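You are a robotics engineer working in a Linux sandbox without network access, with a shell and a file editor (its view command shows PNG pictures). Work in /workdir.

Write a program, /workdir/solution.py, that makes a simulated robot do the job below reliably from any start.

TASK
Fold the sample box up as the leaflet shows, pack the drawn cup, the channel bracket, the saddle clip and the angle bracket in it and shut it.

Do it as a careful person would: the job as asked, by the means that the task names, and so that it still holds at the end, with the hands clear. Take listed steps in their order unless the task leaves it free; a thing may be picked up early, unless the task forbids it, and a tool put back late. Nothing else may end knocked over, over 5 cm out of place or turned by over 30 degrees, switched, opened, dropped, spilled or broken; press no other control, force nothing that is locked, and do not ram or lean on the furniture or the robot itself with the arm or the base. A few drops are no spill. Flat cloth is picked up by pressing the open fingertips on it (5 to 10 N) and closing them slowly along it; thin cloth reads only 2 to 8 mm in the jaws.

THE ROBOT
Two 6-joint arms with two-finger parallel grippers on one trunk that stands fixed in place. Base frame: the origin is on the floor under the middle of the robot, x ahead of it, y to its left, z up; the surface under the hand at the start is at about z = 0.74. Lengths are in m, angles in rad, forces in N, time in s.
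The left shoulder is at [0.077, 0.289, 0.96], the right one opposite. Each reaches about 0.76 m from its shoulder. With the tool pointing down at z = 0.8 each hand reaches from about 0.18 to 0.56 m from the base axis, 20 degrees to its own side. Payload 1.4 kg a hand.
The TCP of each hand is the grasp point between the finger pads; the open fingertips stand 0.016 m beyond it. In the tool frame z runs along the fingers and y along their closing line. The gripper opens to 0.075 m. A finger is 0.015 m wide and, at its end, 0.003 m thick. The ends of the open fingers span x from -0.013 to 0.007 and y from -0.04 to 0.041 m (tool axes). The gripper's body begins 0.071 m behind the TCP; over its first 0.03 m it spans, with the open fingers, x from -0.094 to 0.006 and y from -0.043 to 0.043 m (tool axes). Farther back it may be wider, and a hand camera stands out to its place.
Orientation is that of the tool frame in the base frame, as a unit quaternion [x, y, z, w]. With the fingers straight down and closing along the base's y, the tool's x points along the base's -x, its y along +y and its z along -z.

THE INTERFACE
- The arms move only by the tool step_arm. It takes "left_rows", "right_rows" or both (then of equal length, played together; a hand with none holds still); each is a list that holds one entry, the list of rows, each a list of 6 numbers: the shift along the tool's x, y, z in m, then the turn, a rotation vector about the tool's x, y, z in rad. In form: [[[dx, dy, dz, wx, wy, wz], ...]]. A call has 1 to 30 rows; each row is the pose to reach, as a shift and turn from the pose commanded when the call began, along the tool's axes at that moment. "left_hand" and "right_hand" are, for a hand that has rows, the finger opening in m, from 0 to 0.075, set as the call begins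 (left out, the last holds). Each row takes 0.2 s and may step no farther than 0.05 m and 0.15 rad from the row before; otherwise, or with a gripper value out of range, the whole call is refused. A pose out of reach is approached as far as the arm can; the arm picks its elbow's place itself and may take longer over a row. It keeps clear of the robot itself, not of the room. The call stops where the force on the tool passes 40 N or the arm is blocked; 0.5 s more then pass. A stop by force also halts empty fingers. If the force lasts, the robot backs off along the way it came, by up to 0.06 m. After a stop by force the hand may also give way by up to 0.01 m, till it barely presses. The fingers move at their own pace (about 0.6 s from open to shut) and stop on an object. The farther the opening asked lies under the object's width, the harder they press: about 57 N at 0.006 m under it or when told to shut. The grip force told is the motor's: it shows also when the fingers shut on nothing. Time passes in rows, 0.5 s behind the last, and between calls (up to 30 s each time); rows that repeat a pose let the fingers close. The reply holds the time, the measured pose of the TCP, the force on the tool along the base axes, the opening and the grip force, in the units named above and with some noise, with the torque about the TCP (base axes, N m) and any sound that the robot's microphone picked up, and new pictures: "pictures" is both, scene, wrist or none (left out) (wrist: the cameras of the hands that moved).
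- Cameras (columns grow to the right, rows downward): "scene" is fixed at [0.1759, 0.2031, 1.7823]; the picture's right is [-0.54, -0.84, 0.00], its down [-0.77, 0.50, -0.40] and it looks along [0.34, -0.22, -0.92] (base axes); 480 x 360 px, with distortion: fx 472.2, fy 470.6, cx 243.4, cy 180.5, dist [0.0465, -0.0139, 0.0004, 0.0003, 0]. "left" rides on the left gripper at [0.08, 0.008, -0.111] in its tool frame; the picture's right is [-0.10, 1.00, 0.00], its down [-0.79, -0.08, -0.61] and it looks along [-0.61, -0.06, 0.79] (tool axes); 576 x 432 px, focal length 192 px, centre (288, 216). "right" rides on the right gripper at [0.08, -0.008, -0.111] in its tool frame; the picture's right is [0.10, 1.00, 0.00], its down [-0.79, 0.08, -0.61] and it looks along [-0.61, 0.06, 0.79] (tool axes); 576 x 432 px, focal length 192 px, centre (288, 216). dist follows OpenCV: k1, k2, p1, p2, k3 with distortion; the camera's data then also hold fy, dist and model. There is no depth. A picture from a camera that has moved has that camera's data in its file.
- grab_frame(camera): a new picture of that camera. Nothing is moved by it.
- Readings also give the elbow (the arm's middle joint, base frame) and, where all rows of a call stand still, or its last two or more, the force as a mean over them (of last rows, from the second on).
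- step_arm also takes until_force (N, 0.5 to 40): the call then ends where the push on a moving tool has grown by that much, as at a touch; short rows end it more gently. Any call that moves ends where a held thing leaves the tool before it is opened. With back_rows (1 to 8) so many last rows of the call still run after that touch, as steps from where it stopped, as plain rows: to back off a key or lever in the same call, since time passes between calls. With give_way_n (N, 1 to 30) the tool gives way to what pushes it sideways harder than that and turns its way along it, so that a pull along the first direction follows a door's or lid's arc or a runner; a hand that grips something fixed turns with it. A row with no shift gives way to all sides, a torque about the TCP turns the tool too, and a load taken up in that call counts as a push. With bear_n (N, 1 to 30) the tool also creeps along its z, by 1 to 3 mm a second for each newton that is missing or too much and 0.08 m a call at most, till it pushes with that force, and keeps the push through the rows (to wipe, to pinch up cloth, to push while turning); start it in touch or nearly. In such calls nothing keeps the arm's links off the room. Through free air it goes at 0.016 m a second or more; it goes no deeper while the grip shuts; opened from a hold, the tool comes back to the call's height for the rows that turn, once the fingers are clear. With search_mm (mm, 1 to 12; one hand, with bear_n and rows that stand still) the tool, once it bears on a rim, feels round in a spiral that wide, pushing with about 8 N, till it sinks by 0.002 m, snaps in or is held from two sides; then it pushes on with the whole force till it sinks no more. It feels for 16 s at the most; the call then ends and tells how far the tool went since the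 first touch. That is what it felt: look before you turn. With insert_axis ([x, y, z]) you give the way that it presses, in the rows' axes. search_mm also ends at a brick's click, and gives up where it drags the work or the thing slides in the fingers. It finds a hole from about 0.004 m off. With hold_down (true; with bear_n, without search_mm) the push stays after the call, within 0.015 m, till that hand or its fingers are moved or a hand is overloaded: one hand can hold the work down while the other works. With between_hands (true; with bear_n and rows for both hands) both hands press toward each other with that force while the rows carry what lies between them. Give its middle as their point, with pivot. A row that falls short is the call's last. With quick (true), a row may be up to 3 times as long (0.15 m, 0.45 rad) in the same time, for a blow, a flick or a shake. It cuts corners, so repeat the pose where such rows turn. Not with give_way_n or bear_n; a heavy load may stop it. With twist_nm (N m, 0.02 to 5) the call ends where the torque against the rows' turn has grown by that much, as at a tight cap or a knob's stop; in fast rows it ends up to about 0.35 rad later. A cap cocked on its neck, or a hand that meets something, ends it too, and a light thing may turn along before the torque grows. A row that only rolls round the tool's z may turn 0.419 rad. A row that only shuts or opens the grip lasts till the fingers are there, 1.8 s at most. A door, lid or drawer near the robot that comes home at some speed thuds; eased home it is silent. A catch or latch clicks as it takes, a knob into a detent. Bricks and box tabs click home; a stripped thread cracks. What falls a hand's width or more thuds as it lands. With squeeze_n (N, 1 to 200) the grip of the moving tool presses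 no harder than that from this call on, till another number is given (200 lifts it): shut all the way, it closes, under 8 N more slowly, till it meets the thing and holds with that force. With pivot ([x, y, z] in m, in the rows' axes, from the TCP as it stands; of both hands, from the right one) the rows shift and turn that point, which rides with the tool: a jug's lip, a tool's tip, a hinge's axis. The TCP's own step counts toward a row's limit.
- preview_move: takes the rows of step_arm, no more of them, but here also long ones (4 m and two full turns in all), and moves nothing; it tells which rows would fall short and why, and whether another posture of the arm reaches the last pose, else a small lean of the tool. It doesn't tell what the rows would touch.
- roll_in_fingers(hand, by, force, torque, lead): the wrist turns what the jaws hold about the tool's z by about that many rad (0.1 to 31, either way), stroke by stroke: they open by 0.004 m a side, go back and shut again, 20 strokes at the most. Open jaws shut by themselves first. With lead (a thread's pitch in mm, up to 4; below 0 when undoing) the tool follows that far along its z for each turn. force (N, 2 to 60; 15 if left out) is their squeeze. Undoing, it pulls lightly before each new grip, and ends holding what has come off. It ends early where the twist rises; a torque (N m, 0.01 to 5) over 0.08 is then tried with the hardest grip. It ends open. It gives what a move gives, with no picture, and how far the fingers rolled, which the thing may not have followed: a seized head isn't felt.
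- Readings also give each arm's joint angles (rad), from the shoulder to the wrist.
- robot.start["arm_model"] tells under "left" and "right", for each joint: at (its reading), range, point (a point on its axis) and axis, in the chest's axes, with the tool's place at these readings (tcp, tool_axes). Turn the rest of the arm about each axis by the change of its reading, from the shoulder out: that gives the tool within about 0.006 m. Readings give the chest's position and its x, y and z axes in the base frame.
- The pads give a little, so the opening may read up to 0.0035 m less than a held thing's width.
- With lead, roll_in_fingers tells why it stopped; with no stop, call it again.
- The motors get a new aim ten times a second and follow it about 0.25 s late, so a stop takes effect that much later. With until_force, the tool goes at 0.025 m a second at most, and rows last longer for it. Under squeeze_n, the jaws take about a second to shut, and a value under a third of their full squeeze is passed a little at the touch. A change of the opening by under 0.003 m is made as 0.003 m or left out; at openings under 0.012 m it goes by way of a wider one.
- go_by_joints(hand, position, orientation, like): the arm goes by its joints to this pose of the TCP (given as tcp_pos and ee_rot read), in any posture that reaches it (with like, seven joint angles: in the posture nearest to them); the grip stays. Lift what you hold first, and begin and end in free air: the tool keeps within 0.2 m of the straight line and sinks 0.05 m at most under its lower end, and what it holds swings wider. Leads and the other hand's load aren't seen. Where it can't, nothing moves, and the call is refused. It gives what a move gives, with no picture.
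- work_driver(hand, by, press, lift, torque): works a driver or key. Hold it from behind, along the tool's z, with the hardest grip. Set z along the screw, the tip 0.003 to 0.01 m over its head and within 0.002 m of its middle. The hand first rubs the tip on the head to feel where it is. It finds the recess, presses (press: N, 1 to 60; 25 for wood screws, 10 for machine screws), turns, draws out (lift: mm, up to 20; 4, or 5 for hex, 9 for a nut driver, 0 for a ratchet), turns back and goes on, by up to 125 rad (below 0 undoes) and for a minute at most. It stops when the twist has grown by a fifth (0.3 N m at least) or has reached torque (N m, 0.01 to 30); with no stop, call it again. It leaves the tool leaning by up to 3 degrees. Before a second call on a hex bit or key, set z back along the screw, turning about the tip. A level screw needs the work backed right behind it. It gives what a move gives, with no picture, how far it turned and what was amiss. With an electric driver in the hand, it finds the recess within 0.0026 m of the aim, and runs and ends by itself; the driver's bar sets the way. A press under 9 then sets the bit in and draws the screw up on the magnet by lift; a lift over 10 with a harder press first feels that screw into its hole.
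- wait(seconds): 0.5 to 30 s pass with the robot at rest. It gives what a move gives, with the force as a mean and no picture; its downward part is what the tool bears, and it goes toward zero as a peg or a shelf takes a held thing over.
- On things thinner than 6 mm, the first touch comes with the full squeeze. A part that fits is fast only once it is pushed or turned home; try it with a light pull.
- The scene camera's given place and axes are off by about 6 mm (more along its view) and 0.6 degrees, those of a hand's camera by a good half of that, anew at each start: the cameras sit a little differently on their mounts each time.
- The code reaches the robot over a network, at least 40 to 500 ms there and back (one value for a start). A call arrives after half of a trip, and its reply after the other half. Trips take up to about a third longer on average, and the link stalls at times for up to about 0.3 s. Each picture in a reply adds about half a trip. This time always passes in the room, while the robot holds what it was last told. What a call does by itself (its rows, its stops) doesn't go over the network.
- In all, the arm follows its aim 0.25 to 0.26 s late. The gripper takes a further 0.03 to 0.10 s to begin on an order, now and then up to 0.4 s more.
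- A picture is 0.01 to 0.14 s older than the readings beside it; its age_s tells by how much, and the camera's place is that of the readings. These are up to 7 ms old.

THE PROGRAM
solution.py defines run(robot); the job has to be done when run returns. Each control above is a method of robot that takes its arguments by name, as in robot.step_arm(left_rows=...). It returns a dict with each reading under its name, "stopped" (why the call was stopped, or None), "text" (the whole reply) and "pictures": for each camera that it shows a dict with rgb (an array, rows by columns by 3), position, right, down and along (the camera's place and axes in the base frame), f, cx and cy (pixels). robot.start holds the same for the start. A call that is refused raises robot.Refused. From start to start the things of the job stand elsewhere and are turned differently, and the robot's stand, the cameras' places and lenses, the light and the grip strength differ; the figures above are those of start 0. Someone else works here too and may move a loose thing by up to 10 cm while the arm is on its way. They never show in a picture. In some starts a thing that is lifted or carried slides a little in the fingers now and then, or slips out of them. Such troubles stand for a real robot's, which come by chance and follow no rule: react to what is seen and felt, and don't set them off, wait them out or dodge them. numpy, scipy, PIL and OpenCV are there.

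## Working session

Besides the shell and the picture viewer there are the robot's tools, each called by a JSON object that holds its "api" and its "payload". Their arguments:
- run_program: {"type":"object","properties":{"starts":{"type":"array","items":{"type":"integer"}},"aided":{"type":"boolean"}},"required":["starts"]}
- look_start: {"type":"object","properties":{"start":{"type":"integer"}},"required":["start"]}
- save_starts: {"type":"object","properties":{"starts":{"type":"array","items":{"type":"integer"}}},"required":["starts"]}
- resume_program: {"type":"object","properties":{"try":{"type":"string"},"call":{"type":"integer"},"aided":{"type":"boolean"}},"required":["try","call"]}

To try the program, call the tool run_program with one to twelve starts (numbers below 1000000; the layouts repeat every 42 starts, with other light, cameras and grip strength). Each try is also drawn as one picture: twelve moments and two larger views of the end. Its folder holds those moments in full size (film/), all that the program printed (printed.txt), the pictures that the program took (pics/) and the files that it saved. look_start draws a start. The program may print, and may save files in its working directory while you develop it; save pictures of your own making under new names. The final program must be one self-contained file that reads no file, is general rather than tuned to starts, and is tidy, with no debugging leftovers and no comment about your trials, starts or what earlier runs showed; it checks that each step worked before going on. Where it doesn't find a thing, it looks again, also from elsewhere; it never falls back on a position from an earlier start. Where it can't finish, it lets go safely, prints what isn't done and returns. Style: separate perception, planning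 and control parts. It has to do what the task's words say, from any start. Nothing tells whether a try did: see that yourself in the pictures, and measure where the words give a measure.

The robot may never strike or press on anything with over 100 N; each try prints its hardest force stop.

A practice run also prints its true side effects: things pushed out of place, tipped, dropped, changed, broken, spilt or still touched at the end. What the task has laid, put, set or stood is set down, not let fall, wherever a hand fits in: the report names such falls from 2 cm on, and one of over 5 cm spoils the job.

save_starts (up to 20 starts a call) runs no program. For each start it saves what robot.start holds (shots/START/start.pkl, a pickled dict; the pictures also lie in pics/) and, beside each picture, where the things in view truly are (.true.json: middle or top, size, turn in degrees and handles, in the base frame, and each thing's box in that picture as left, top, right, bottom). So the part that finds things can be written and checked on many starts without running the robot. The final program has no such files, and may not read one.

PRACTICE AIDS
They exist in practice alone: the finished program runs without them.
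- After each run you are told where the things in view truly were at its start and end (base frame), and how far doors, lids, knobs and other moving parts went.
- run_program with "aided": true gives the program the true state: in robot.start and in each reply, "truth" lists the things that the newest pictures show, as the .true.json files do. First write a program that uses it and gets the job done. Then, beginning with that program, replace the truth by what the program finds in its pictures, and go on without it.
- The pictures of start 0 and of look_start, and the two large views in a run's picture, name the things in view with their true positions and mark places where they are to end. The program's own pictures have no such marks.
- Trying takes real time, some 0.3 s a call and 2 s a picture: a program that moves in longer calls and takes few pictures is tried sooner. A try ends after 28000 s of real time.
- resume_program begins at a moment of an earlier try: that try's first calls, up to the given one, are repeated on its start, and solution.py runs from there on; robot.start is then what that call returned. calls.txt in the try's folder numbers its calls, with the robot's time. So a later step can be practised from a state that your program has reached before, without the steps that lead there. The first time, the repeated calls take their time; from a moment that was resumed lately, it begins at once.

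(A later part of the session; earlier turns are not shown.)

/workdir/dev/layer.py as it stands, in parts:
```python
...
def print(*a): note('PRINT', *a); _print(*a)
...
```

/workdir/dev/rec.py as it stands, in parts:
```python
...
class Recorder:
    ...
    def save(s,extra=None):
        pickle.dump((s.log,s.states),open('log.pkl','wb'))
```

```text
truly, at the end (base frame, m): sample box middle [0.382, -0.017, 0.741], turned 1.0 degrees; sample box inside top [0.382, -0.016, 0.743], turned 1.0 degrees; channel bracket middle [0.348, -0.04, 0.752], turned -26.0 degrees; sample box wall top middle [0.383, -0.096, 0.792], turned to 92.1 degrees (shut 90.0, open 0.0); sample box front wall middle [0.383, -0.099, 0.767], turned to 89.4 degrees (shut 90.0, open 0.0); sample box inner wall middle [0.383, -0.092, 0.767], turned to 87.1 degrees (shut 90.0, open 0.0); sample box lid flap middle [0.383, -0.088, 0.765], turned to 87.3 degrees (shut 90.0, open 0.0); sample box left back ear middle [0.322, 0.06, 0.767], turned to 89.7 degrees (shut 90.0, open 0.0); sample box back wall middle [0.381, 0.064, 0.767], turned to 89.7 degrees (shut 90.0, open 0.0); sample box left side middle [0.295, -0.019, 0.767], turned to 89.5 degrees (shut 90.0, open 0.0); sample box left lid wing middle [0.3, -0.016, 0.769], turned to 90.2 degrees (shut 90.0, open 0.0); sample box lid middle [0.382, -0.012, 0.789], turned to 92.8 degrees (shut 90.0, open 0.0)
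truly, parts that move: sample box left lid wing turns from 90 (shut) to 0 (open) degrees: 0 at the start, 0 to 168 on the way, 90.2 at the end; sample box left back ear turns from 90 (shut) to 0 (open) degrees: 0 at the start, -31.8 to 161.2 on the way, 89.7 at the end; sample box left front ear turns from 90 (shut) to 0 (open) degrees: -0 at the start, -31.9 to 151.2 on the way, 89.6 at the end; sample box lid turns from 90 (shut) to 0 (open) degrees: 0 at the start, -1.4 to 92.8 on the way, 92.8 at the end; sample box left side turns from 90 (shut) to 0 (open) degrees: 0 at the start, 0 to 147.8 on the way, 89.5 at the end; sample box back wall turns from 90 (shut) to 0 (open) degrees: -0 at the start, -1.2 to 90.6 on the way, 89.7 at the end; sample box lid flap turns from 90 (shut) to 0 (open) degrees: 0 at the start, 0 to 114.1 on the way, 87.3 at the end; sample box right lid wing turns from 90 (shut) to 0 (open) degrees: 0 at the start, 0 to 172 on the way, 100.4 at the end
The box is folded, packed and shut.

start 645012: the program ran to its end; ended at 1998 s after 968 calls; force stops 0; side effects: none; picture: runs/071_start645012/film.png
truly, at the start (base frame, m): sample box middle [0.455, 0.038, 0.741], turned -8.0 degrees; drawn cup middle [0.653, -0.024, 0.749], turned -57.0 degrees; sample box inside top [0.455, 0.039, 0.743], turned -8.0 degrees; channel bracket middle [0.504, -0.272, 0.749], turned -71.0 degrees; saddle clip middle [0.345, 0.394, 0.749], turned 53.0 degrees; angle bracket middle [0.54, 0.604, 0.749], turned 112.0 degrees; sample box left front ear middle [0.329, -0.053, 0.741], turned to -0.0 degrees (shut 90.0, open 0.0); sample box left lid wing middle [0.384, 0.262, 0.741], turned to 0.0 degrees (shut 90.0, open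 0.0); sample box wall top middle [0.436, -0.097, 0.741], turned to -0.0 degrees (shut 90.0, open 0.0); sample box front wall middle [0.44, -0.069, 0.741], turned to -0.0 degrees (shut 90.0, open 0.0); sample box lid middle [0.485, 0.245, 0.741], turned to 0.0 degrees (shut 90.0, open 0.0); sample box inner wall middle [0.432, -0.125, 0.741], turned to -0.0 degrees (shut 90.0, open 0.0); sample box left side middle [0.344, 0.053, 0.741], turned to 0.0 degrees (shut 90.0, open 0.0); sample box left back ear middle [0.359, 0.159, 0.741], turned to 0.0 degrees (shut 90.0, open 0.0); sample box lid flap middle [0.498, 0.341, 0.741], turned to 0.0 degrees (shut 90.0, open 0.0); sample box back wall middle [0.47, 0.144, 0.741], turned to -0.0 degrees (shut 90.0, open 0.0)
truly, at the end (base frame, m): sample box middle [0.383, -0.021, 0.741], turned 0.0 degrees; sample box inside top [0.383, -0.019, 0.743], turned 0.0 degrees; channel bracket middle [0.35, -0.043, 0.752], turned -54.0 degrees; sample box wall top middle [0.382, -0.1, 0.792], turned to 92.7 degrees (shut 90.0, open 0.0); sample box front wall middle [0.382, -0.103, 0.767], turned to 89.5 degrees (shut 90.0, open 0.0); sample box inner wall middle [0.382, -0.096, 0.767], turned to 86.5 degrees (shut 90.0, open 0.0); sample box lid flap middle [0.382, -0.091, 0.767], turned to 85.7 degrees (shut 90.0, open 0.0); sample box left back ear middle [0.325, 0.057, 0.767], turned to 89.7 degrees (shut 90.0, open 0.0); sample box back wall middle [0.383, 0.061, 0.767], turned to 87.7 degrees (shut 90.0, open 0.0); sample box left side middle [0.296, -0.021, 0.767], turned to 89.6 degrees (shut 90.0, open 0.0); sample box left lid wing middle [0.301, -0.016, 0.77], turned to 90.6 degrees (shut 90.0, open 0.0); sample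 box lid middle [0.383, -0.014, 0.79], turned to 94.1 degrees (shut 90.0, open 0.0)
truly, parts that move: sample box left front ear turns from 90 (shut) to 0 (open) degrees: -0 at the start, -36.9 to 152.6 on the way, 89.6 at the end; sample box left lid wing turns from 90 (shut) to 0 (open) degrees: 0 at the start, 0 to 167.8 on the way, 90.6 at the end; sample box wall top turns from 90 (shut) to 0 (open) degrees: -0 at the start, -0.3 to 98 on the way, 92.7 at the end; sample box front wall turns from 90 (shut) to 0 (open) degrees: -0 at the start, -0.2 to 90.7 on the way, 89.5 at the end; sample box lid turns from 90 (shut) to 0 (open) degrees: 0 at the start, -4.6 to 94.1 on the way, 94.1 at the end; sample box inner wall turns from 90 (shut) to 0 (open) degrees: -0 at the start, -0.1 to 111.5 on the way, 86.5 at the end; sample box left side turns from 90 (shut) to 0 (open) degrees: 0 at the start, 0 to 149 on the way, 89.6 at the end; sample box left back ear turns from 90 (shut) to 0 (open) degrees: 0 at the start, -36.9 to 161.7 on the way, 89.7 at the end
The box is folded, packed and shut.

start 346933: the program ran to its end; ended at 1443 s after 889 calls; force stops 0; side effects: none; picture: runs/071_start346933/film.png
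truly, at the start (base frame, m): sample box middle [0.506, 0.025, 0.741], turned 133.0 degrees; drawn cup middle [0.427, -0.311, 0.749], turned -153.0 degrees; sample box inside top [0.505, 0.023, 0.743], turned 133.0 degrees; channel bracket middle [0.599, -0.311, 0.749], turned -137.0 degrees; saddle clip middle [0.401, 0.219, 0.749], turned 162.0 degrees; angle bracket middle [0.516, 0.359, 0.749], turned 76.0 degrees; sample box lid middle [0.353, -0.118, 0.741], turned to -0.0 degrees (shut 90.0, open 0.0); sample box right lid wing middle [0.281, -0.046, 0.741], turned to 0.0 degrees (shut 90.0, open 0.0); sample box lid flap middle [0.282, -0.185, 0.741], turned to 0.0 degrees (shut 90.0, open 0.0); sample box back wall middle [0.428, -0.049, 0.741], turned to -0.0 degrees (shut 90.0, open 0.0); sample box left lid wing middle [0.42, -0.195, 0.741], turned to 0.0 degrees (shut 90.0, open 0.0); sample box right back ear middle [0.351, 0.033, 0.741], turned to 0.0 degrees (shut 90.0, open 0.0); sample box right side middle [0.429, 0.106, 0.741], turned to 0.0 degrees (shut 90.0, open 0.0); sample box left back ear middle [0.504, -0.13, 0.741], turned to 0.0 degrees (shut 90.0, open 0.0); sample box right front ear middle [0.508, 0.18, 0.741], turned to -0.0 degrees (shut 90.0, open 0.0); sample box left side middle [0.583, -0.057, 0.741], turned to -0.0 degrees (shut 90.0, open 0.0)
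truly, at the end (base frame, m): sample box middle [0.389, 0.029, 0.741], turned -179.0 degrees; sample box inside top [0.389, 0.027, 0.743], turned -179.0 degrees; sample box wall top middle [0.388, 0.107, 0.792], turned to 91.8 degrees (shut 90.0, open 0.0); sample box front wall middle [0.388, 0.11, 0.767], turned to 89.4 degrees (shut 90.0, open 0.0); sample box inner wall middle [0.388, 0.103, 0.767], turned to 87.4 degrees (shut 90.0, open 0.0); sample box lid flap middle [0.388, 0.1, 0.765], turned to 87.9 degrees (shut 90.0, open 0.0); sample box right back ear middle [0.332, -0.051, 0.767], turned to 89.7 degrees (shut 90.0, open 0.0); sample box back wall middle [0.39, -0.053, 0.767], turned to 90.1 degrees (shut 90.0, open 0.0); sample box right side middle [0.302, 0.027, 0.767], turned to 89.5 degrees (shut 90.0, open 0.0); sample box right lid wing middle [0.307, 0.025, 0.77], turned to 90.9 degrees (shut 90.0, open 0.0); sample box lid middle [0.389, 0.024, 0.789], turned to 92.3 degrees (shut 90.0, open 0.0)
truly, parts that move: sample box lid turns from 90 (shut) to 0 (open) degrees: -0 at the start, -1.1 to 92.3 on the way, 92.3 at the end; sample box right lid wing turns from 90 (shut) to 0 (open) degrees: 0 at the start, 0 to 169.5 on the way, 90.9 at the end; sample box lid flap turns from 90 (shut) to 0 (open) degrees: 0 at the start, 0 to 114.2 on the way, 87.9 at the end; sample box back wall turns from 90 (shut) to 0 (open) degrees: -0 at the start, -0.8 to 90.5 on the way, 90.1 at the end; sample box left lid wing turns from 90 (shut) to 0 (open) degrees: 0 at the start, 0 to 169.5 on the way, 98 at the end; sample box right back ear turns from 90 (shut) to 0 (open) degrees: 0 at the start, -28.2 to 160 on the way, 89.7 at the end; sample box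 right side turns from 90 (shut) to 0 (open) degrees: 0 at the start, 0 to 147 on the way, 89.5 at the end; sample box left back ear turns from 90 (shut) to 0 (open) degrees: 0 at the start, -31.3 to 156.5 on the way, 89.7 at the end
The box is folded, packed and shut.

start 897337: the program ran to its end; ended at 1658 s after 957 calls; force stops 1, the hardest at 40 N; side effects: none; picture: runs/071_start897337/film.png
truly, at the start (base frame, m): sample box middle [0.414, 0.081, 0.741], turned 1.0 degrees; drawn cup middle [0.404, -0.189, 0.749], turned -3.0 degrees; sample box inside top [0.414, 0.083, 0.743], turned 1.0 degrees; channel bracket middle [0.488, -0.298, 0.749], turned -145.0 degrees; saddle clip middle [0.367, 0.525, 0.749], turned -111.0 degrees; angle bracket middle [0.537, 0.422, 0.749], turned -6.0 degrees; sample box left front ear middle [0.303, -0.027, 0.741], turned to -0.0 degrees (shut 90.0, open 0.0); sample box left side middle [0.302, 0.08, 0.741], turned to 0.0 degrees (shut 90.0, open 0.0); sample box left back ear middle [0.301, 0.187, 0.741], turned to 0.0 degrees (shut 90.0, open 0.0); sample box left lid wing middle [0.311, 0.293, 0.741], turned to 0.0 degrees (shut 90.0, open 0.0); sample box back wall middle [0.413, 0.189, 0.741], turned to -0.0 degrees (shut 90.0, open 0.0); sample box front wall middle [0.415, -0.026, 0.741], turned to -0.0 degrees (shut 90.0, open 0.0); sample box wall top middle [0.416, -0.055, 0.741], turned to -0.0 degrees (shut 90.0, open 0.0); sample box lid middle [0.412, 0.291, 0.741], turned to 0.0 degrees (shut 90.0, open 0.0); sample box inner wall middle [0.416, -0.083, 0.741], turned to -0.0 degrees (shut 90.0, open 0.0); sample box lid flap middle [0.411, 0.388, 0.741], turned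 to 0.0 degrees (shut 90.0, open 0.0)
truly, at the end (base frame, m): sample box middle [0.377, -0.029, 0.741], turned 0.0 degrees; channel bracket middle [0.342, -0.053, 0.752], turned -51.0 degrees; sample box wall top middle [0.377, -0.107, 0.792], turned to 93.0 degrees (shut 90.0, open 0.0); sample box front wall middle [0.377, -0.111, 0.767], turned to 89.5 degrees (shut 90.0, open 0.0); sample box inner wall middle [0.377, -0.104, 0.767], turned to 86.2 degrees (shut 90.0, open 0.0); sample box lid flap middle [0.377, -0.099, 0.768], turned to 86.0 degrees (shut 90.0, open 0.0); sample box left back ear middle [0.319, 0.05, 0.767], turned to 90.0 degrees (shut 90.0, open 0.0); sample box back wall middle [0.378, 0.054, 0.767], turned to 87.7 degrees (shut 90.0, open 0.0); sample box left side middle [0.29, -0.028, 0.767], turned to 89.6 degrees (shut 90.0, open 0.0); sample box left lid wing middle [0.295, -0.024, 0.771], turned to 90.4 degrees (shut 90.0, open 0.0); sample box lid middle [0.377, -0.022, 0.791], turned to 93.8 degrees (shut 90.0, open 0.0)
truly, parts that move: sample box left front ear turns from 90 (shut) to 0 (open) degrees: -0 at the start, -18.4 to 151.6 on the way, 89.6 at the end; sample box left side turns from 90 (shut) to 0 (open) degrees: 0 at the start, 0 to 142.9 on the way, 89.6 at the end; sample box left back ear turns from 90 (shut) to 0 (open) degrees: 0 at the start, -18.4 to 160.5 on the way, 90 at the end; sample box left lid wing turns from 90 (shut) to 0 (open) degrees: 0 at the start, 0 to 171.2 on the way, 90.4 at the end; sample box back wall turns from 90 (shut) to 0 (open) degrees: -0 at the start, -1.3 to 90.6 on the way, 87.7 at the end; sample box front wall turns from 90 (shut) to 0 (open) degrees: -0 at the start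, -0.2 to 90.7 on the way, 89.5 at the end; sample box wall top turns from 90 (shut) to 0 (open) degrees: -0 at the start, -0.2 to 98.3 on the way, 93 at the end; sample box lid turns from 90 (shut) to 0 (open) degrees: 0 at the start, -4.6 to 93.8 on the way, 93.8 at the end
Trying to roll and lock the front wall: stopped in row 12 (right hand): the force on the tool passed its limit at 40 N (the readings are from after the stop); the commanded pose is now the measured one
The box is folded, packed and shut.

start 75574: the program ran to its end; ended at 1556 s after 935 calls; force stops 0; side effects: none; picture: runs/071_start75574/film.png
truly, at the start (base frame, m): sample box middle [0.454, -0.006, 0.741], turned -19.0 degrees; drawn cup middle [0.5, -0.422, 0.749], turned -174.0 degrees; sample box inside top [0.455, -0.004, 0.743], turned -19.0 degrees; channel bracket middle [0.759, -0.227, 0.749], turned 162.0 degrees; saddle clip middle [0.362, 0.239, 0.749], turned 50.0 degrees; angle bracket middle [0.706, 0.214, 0.749], turned 105.0 degrees; sample box left back ear middle [0.382, 0.131, 0.741], turned to 0.0 degrees (shut 90.0, open 0.0); sample box left side middle [0.348, 0.03, 0.741], turned to 0.0 degrees (shut 90.0, open 0.0); sample box left front ear middle [0.314, -0.072, 0.741], turned to -0.0 degrees (shut 90.0, open 0.0); sample box left lid wing middle [0.425, 0.228, 0.741], turned to 0.0 degrees (shut 90.0, open 0.0); sample box inner wall middle [0.402, -0.162, 0.741], turned to -0.0 degrees (shut 90.0, open 0.0); sample box wall top middle [0.411, -0.135, 0.741], turned to -0.0 degrees (shut 90.0, open 0.0); sample box front wall middle [0.42, -0.107, 0.741], turned to -0.0 degrees (shut 90.0, open 0.0); sample box back wall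 middle [0.488, 0.096, 0.741], turned to -0.0 degrees (shut 90.0, open 0.0); sample box lid middle [0.521, 0.193, 0.741], turned to 0.0 degrees (shut 90.0, open 0.0); sample box right front ear middle [0.526, -0.143, 0.741], turned to -0.0 degrees (shut 90.0, open 0.0)
truly, at the end (base frame, m): sample box middle [0.377, -0.03, 0.741], turned 0.0 degrees; channel bracket middle [0.343, -0.054, 0.752], turned 132.0 degrees; sample box wall top middle [0.378, -0.108, 0.792], turned to 93.7 degrees (shut 90.0, open 0.0); sample box front wall middle [0.378, -0.112, 0.767], turned to 89.5 degrees (shut 90.0, open 0.0); sample box inner wall middle [0.378, -0.105, 0.767], turned to 85.5 degrees (shut 90.0, open 0.0); sample box lid flap middle [0.378, -0.1, 0.767], turned to 86.0 degrees (shut 90.0, open 0.0); sample box left back ear middle [0.319, 0.048, 0.767], turned to 90.0 degrees (shut 90.0, open 0.0); sample box back wall middle [0.377, 0.053, 0.767], turned to 87.7 degrees (shut 90.0, open 0.0); sample box left side middle [0.291, -0.031, 0.767], turned to 89.7 degrees (shut 90.0, open 0.0); sample box left lid wing middle [0.295, -0.026, 0.771], turned to 90.5 degrees (shut 90.0, open 0.0); sample box lid middle [0.377, -0.023, 0.79], turned to 93.8 degrees (shut 90.0, open 0.0)
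truly, parts that move: sample box left back ear turns from 90 (shut) to 0 (open) degrees: 0 at the start, -27 to 160.9 on the way, 90 at the end; sample box left side turns from 90 (shut) to 0 (open) degrees: 0 at the start, 0 to 146.1 on the way, 89.7 at the end; sample box left front ear turns from 90 (shut) to 0 (open) degrees: -0 at the start, -27 to 151.7 on the way, 90.1 at the end; sample box left lid wing turns from 90 (shut) to 0 (open) degrees: 0 at the start, 0 to 168.7 on the way, 90.5 at the end; sample box inner wall turns from 90 (shut) to 0 (open) degrees: -0 at the start, -0.9 to 109 on the way, 85.5 at the end; sample box wall top turns from 90 (shut) to 0 (open) degrees: -0 at the start, -0.1 to 98.3 on the way, 93.7 at the end; sample box front wall turns from 90 (shut) to 0 (open) degrees: -0 at the start, -0.2 to 90.6 on the way, 89.5 at the end; sample box back wall turns from 90 (shut) to 0 (open) degrees: -0 at the start, -1.4 to 90.6 on the way, 87.7 at the end
The box is folded, packed and shut.

start 220042: the program ran to its end; ended at 1665 s after 899 calls; force stops 0; side effects: none; picture: runs/071_start220042/film.png
truly, at the start (base frame, m): sample box middle [0.488, -0.12, 0.741], turned -2.0 degrees; drawn cup middle [0.499, -0.363, 0.749], turned -177.0 degrees; sample box inside top [0.488, -0.118, 0.743], turned -2.0 degrees; channel bracket middle [0.309, -0.272, 0.749], turned -98.0 degrees; saddle clip middle [0.516, 0.275, 0.749], turned -124.0 degrees; angle bracket middle [0.361, 0.212, 0.749], turned 74.0 degrees; sample box left front ear middle [0.371, -0.222, 0.741], turned to -0.0 degrees (shut 90.0, open 0.0); sample box left lid wing middle [0.395, 0.097, 0.741], turned to 0.0 degrees (shut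 90.0, open 0.0); sample box left side middle [0.375, -0.115, 0.741], turned to 0.0 degrees (shut 90.0, open 0.0); sample box left back ear middle [0.38, -0.008, 0.741], turned to 0.0 degrees (shut 90.0, open 0.0); sample box front wall middle [0.483, -0.227, 0.741], turned to -0.0 degrees (shut 90.0, open 0.0); sample box wall top middle [0.482, -0.256, 0.741], turned to -0.0 degrees (shut 90.0, open 0.0); sample box inner wall middle [0.481, -0.284, 0.741], turned to -0.0 degrees (shut 90.0, open 0.0); sample box lid middle [0.496, 0.09, 0.741], turned to 0.0 degrees (shut 90.0, open 0.0); sample box back wall middle [0.492, -0.012, 0.741], turned to -0.0 degrees (shut 90.0, open 0.0); sample box lid flap middle [0.5, 0.187, 0.741], turned to 0.0 degrees (shut 90.0, open 0.0)
truly, at the end (base frame, m): sample box middle [0.376, -0.01, 0.741], turned 2.0 degrees; sample box inside top [0.376, -0.008, 0.743], turned 2.0 degrees; channel bracket middle [0.344, -0.035, 0.752], turned -51.0 degrees; sample box wall top middle [0.379, -0.089, 0.792], turned to 93.6 degrees (shut 90.0, open 0.0); sample box front wall middle [0.379, -0.092, 0.767], turned to 89.5 degrees (shut 90.0, open 0.0); sample box inner wall middle [0.379, -0.085, 0.767], turned to 85.6 degrees (shut 90.0, open 0.0); sample box lid flap middle [0.379, -0.08, 0.767], turned to 85.7 degrees (shut 90.0, open 0.0); sample box left back ear middle [0.315, 0.066, 0.767], turned to 90.0 degrees (shut 90.0, open 0.0); sample box back wall middle [0.373, 0.072, 0.767], turned to 87.7 degrees (shut 90.0, open 0.0); sample box left side middle [0.29, -0.014, 0.767], turned to 89.7 degrees (shut 90.0, open 0.0); sample box left lid wing middle [0.294, -0.009, 0.77], turned to 90.6 degrees (shut 90.0, open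 0.0); sample box lid middle [0.376, -0.003, 0.79], turned to 94.1 degrees (shut 90.0, open 0.0)
truly, parts that move: sample box left front ear turns from 90 (shut) to 0 (open) degrees: -0 at the start, -47.3 to 151.9 on the way, 89.6 at the end; sample box left lid wing turns from 90 (shut) to 0 (open) degrees: 0 at the start, 0 to 165.8 on the way, 90.6 at the end; sample box left side turns from 90 (shut) to 0 (open) degrees: 0 at the start, 0 to 151.8 on the way, 89.7 at the end; sample box left back ear turns from 90 (shut) to 0 (open) degrees: 0 at the start, -47.3 to 160.9 on the way, 90 at the end; sample box front wall turns from 90 (shut) to 0 (open) degrees: -0 at the start, -0.2 to 90.7 on the way, 89.5 at the end; sample box wall top turns from 90 (shut) to 0 (open) degrees: -0 at the start, -0.2 to 98.1 on the way, 93.6 at the end; sample box inner wall turns from 90 (shut) to 0 (open) degrees: -0 at the start, -0 to 109.5 on the way, 85.6 at the end; sample box lid turns from 90 (shut) to 0 (open) degrees: 0 at the start, -1.2 to 94.1 on the way, 94.1 at the end
The box is folded, packed and shut.
```

```bash
cd /workdir; ls runs/071_start861468 runs/071_start861468/film; ls runs/071_start861468/pics | tail -24; head -5 runs/071_start861468/calls.txt; tail -5 runs/071_start861468/calls.txt; python3 -c "
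from PIL import Image; import glob
for f in sorted(glob.glob('runs/071_start861468/film/*'))[-4:]+['runs/071_start861468/film.png']: print(f, Image.open(f).size if f.endswith('png') else '')"
```

```text
runs/071_start861468:
calls.txt
film
film.png
pics
printed.txt
solution.py

runs/071_start861468/film:
00_0s.png
01_43s.png
02_95s.png
03_154s.png
04_245s.png
05_376s.png
06_577s.png
07_715s.png
08_885s.png
09_1090s.png
10_1343s.png
11_1589s.png
895_right.json
895_right.png
899_right.json
899_right.png
910_right.json
910_right.png
920_right.json
920_right.png
925_left.json
925_left.png
939_left.json
939_left.png
950_left.json
950_left.png
953_left.json
953_left.png
966_left.json
966_left.png
977_left.json
977_left.png
982_left.json
982_left.png
990_right.json
990_right.png
1 2.4 s step_arm
2 3.3 s go_by_joints
3 7.1 s step_arm
4 8.0 s go_by_joints
5 9.1 s wait
965 1581.3 s step_arm
966 1582.6 s step_arm
967 1583.6 s step_arm
968 1585.0 s step_arm
969 1588.5 s step_arm
runs/071_start861468/film/08_885s.png (640, 400)
runs/071_start861468/film/09_1090s.png (640, 400)
runs/071_start861468/film/10_1343s.png (640, 400)
runs/071_start861468/film/11_1589s.png (640, 400)
runs/071_start861468/film.png (1280, 1000)
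```

View /workdir/runs/071_start897337/film.png

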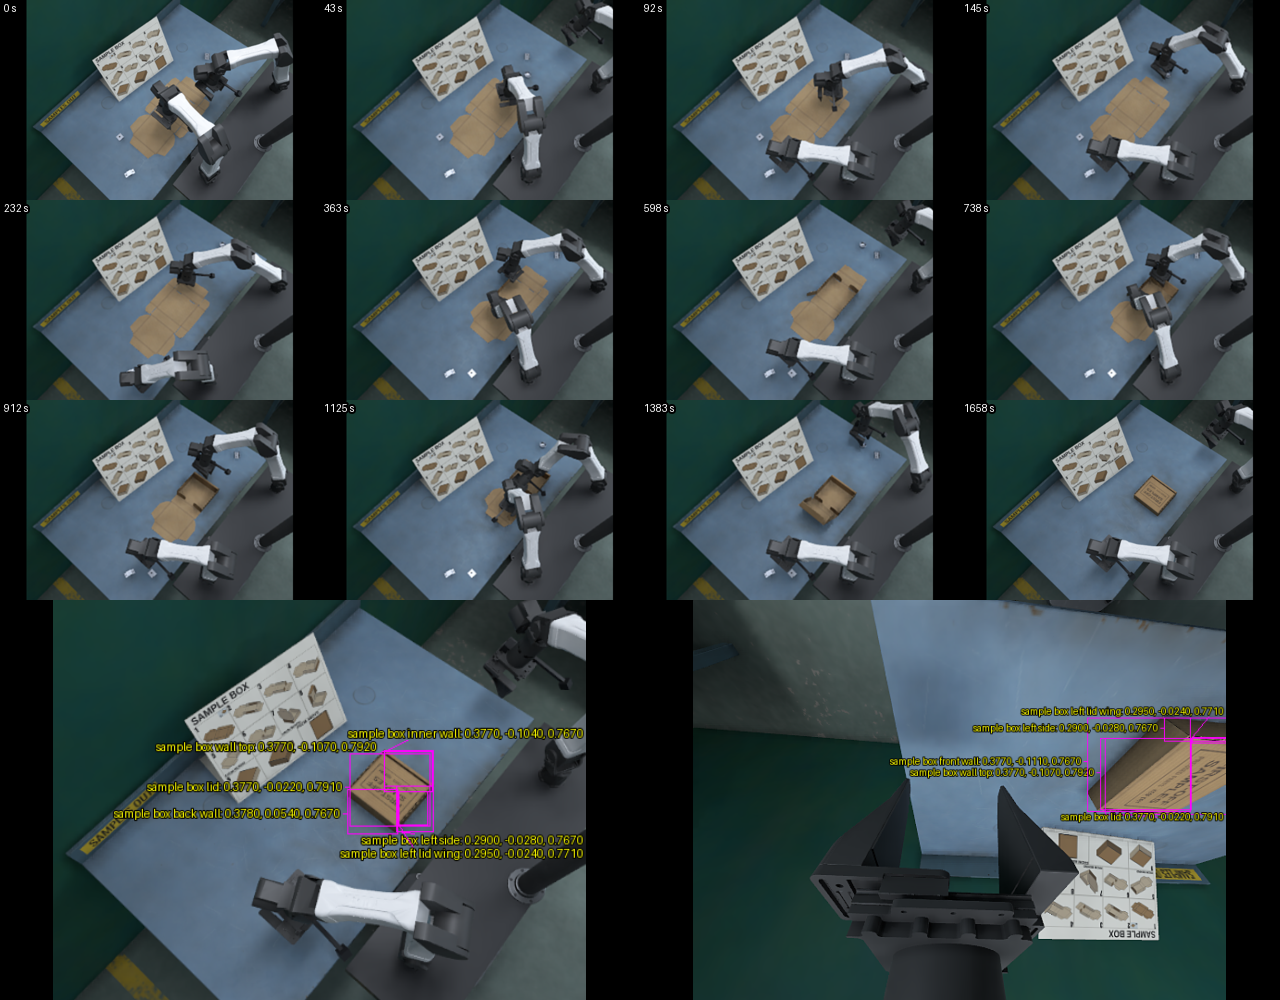

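```bash
cd /workdir; python3 - <<'P'
import glob
from PIL import Image, ImageDraw
S=[861468, 355780, 497616, 954409, 901553, 733697, 44131, 645012, 346933, 897337, 75574, 220042]
# last 14 pictures of one try
fs=sorted(glob.glob('runs/071_start861468/pics/*.png'),key=lambda f:int(f.split('/')[-1].split('_')[0]))[-16:]
im=Image.new('RGB',(4*384,4*288))
for i,f in enumerate(fs):
    p=Image.open(f).convert('RGB').resize((384,288)); ImageDraw.Draw(p).text((4,4),f"{i-16} {f.split('/')[-1]}",fill='yellow'); im.paste(p,(i%4*384,i//4*288))
im.save('tmp/last16.png')
im=Image.new('RGB',(3*534,4*400))
for i,s in enumerate(S):
    f=sorted(glob.glob(f'runs/071_start{s}/film/11_*'))[0]
    p=Image.open(f).convert('RGB').crop((53,0,587,400)); ImageDraw.Draw(p).text((4,4),str(s),fill='yellow'); im.paste(p,(i%3*534,i//3*400))
im.save('tmp/ends071.png')
P
```

```text
(no output)
```

View /workdir/tmp/last16.png

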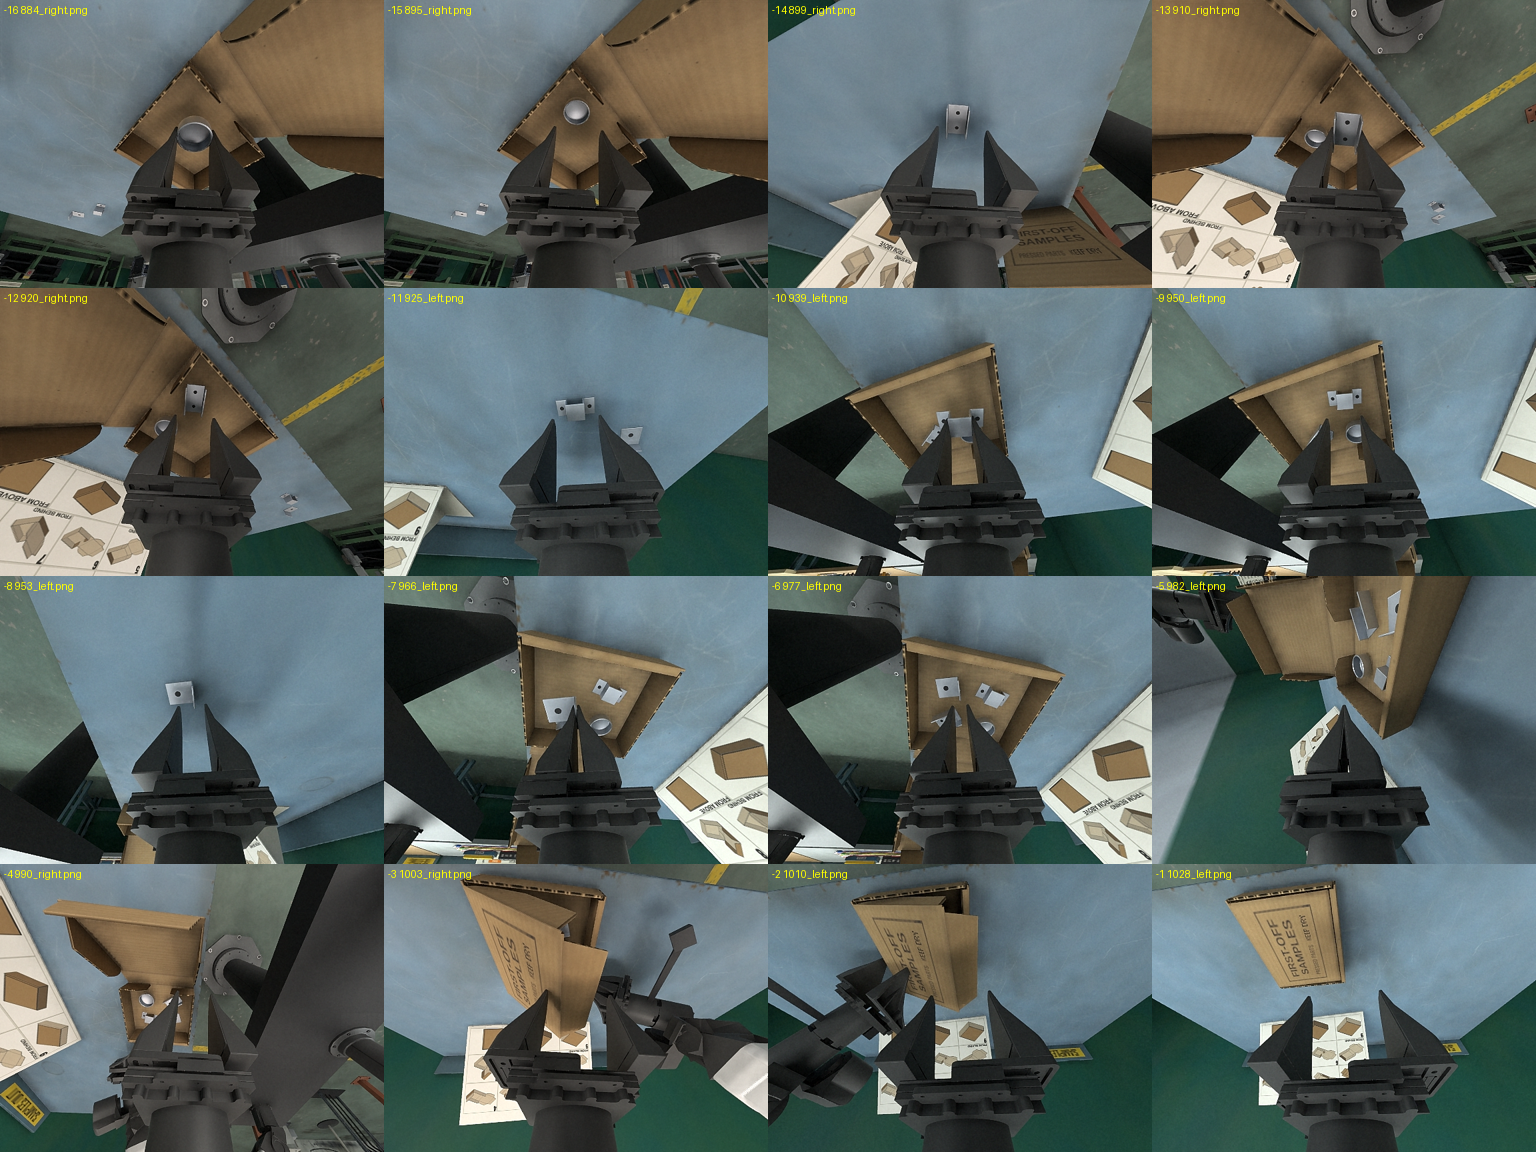

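View /workdir/tmp/ends071.png

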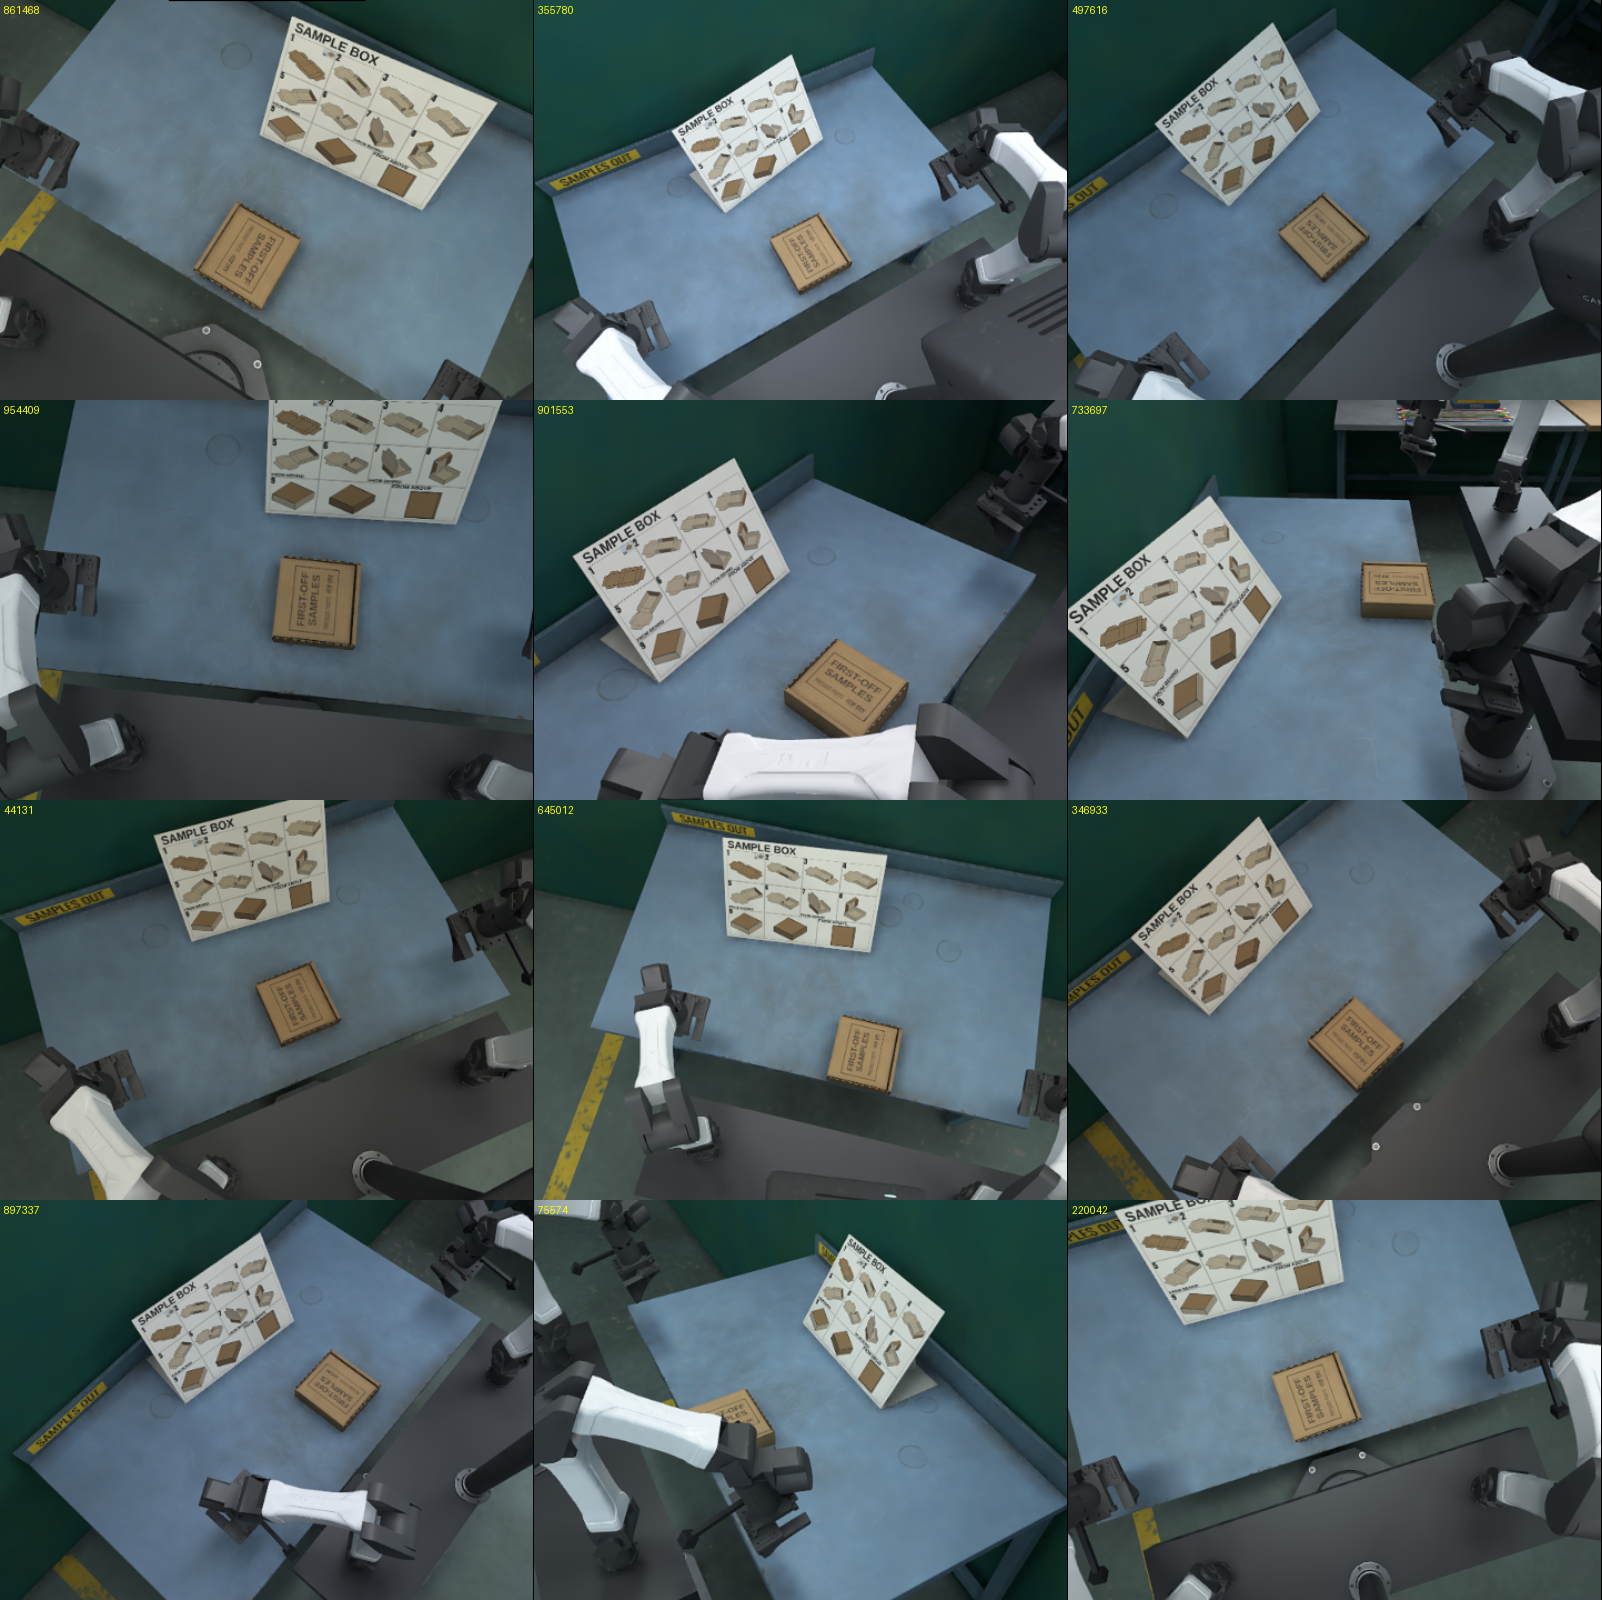

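```bash
cd /workdir; cat > tmp/sheet.py <<'P'
import glob,sys
from PIL import Image, ImageDraw
run=sys.argv[1]; D=sorted(glob.glob(f'/workdir/runs/{run}_start*'))
for name,idx in (('in',(-6,-5)),('shut',(-1,))):
    n=len(idx); cols=6 if n==2 else 4
    im=Image.new('RGB',(cols*(300 if n==2 else 400),-(-len(D)*n//cols)*(330 if n==2 else 300)))
    for i,d in enumerate(D):
        fs=sorted(glob.glob(d+'/pics/*.png'),key=lambda f:int(f.split('/')[-1].split('_')[0]))
        for j,k in enumerate(idx):
            p=Image.open(fs[k]).convert('RGB')
            p=(p.crop((150,20,420,317)) if k==-6 else p.crop((200,0,470,297)) if 'left' in fs[k] else p.crop((106,0,376,297))).resize((300,330)) if n==2 else p.resize((400,300))
            ImageDraw.Draw(p).text((4,4),f"{d.split('start')[-1]} {fs[k].split('/')[-1]}",fill='yellow'); m=i*n+j; im.paste(p,(m%cols*p.width,m//cols*p.height))
    im.save(f'/workdir/tmp/{name}{run}.png')
im=Image.new('RGB',(4*400,-(-len(D)//4)*300))
for i,d in enumerate(D):
    p=Image.open(sorted(glob.glob(d+'/film/11_*'))[0]).convert('RGB').crop((53,0,587,400)).resize((400,300)); ImageDraw.Draw(p).text((4,4),d.split('start')[-1],fill='yellow'); im.paste(p,(i%4*400,i//4*300))
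im.save(f'/workdir/tmp/ends{run}.png')
P
python3 tmp/sheet.py 071
```

```text
(no output)
```

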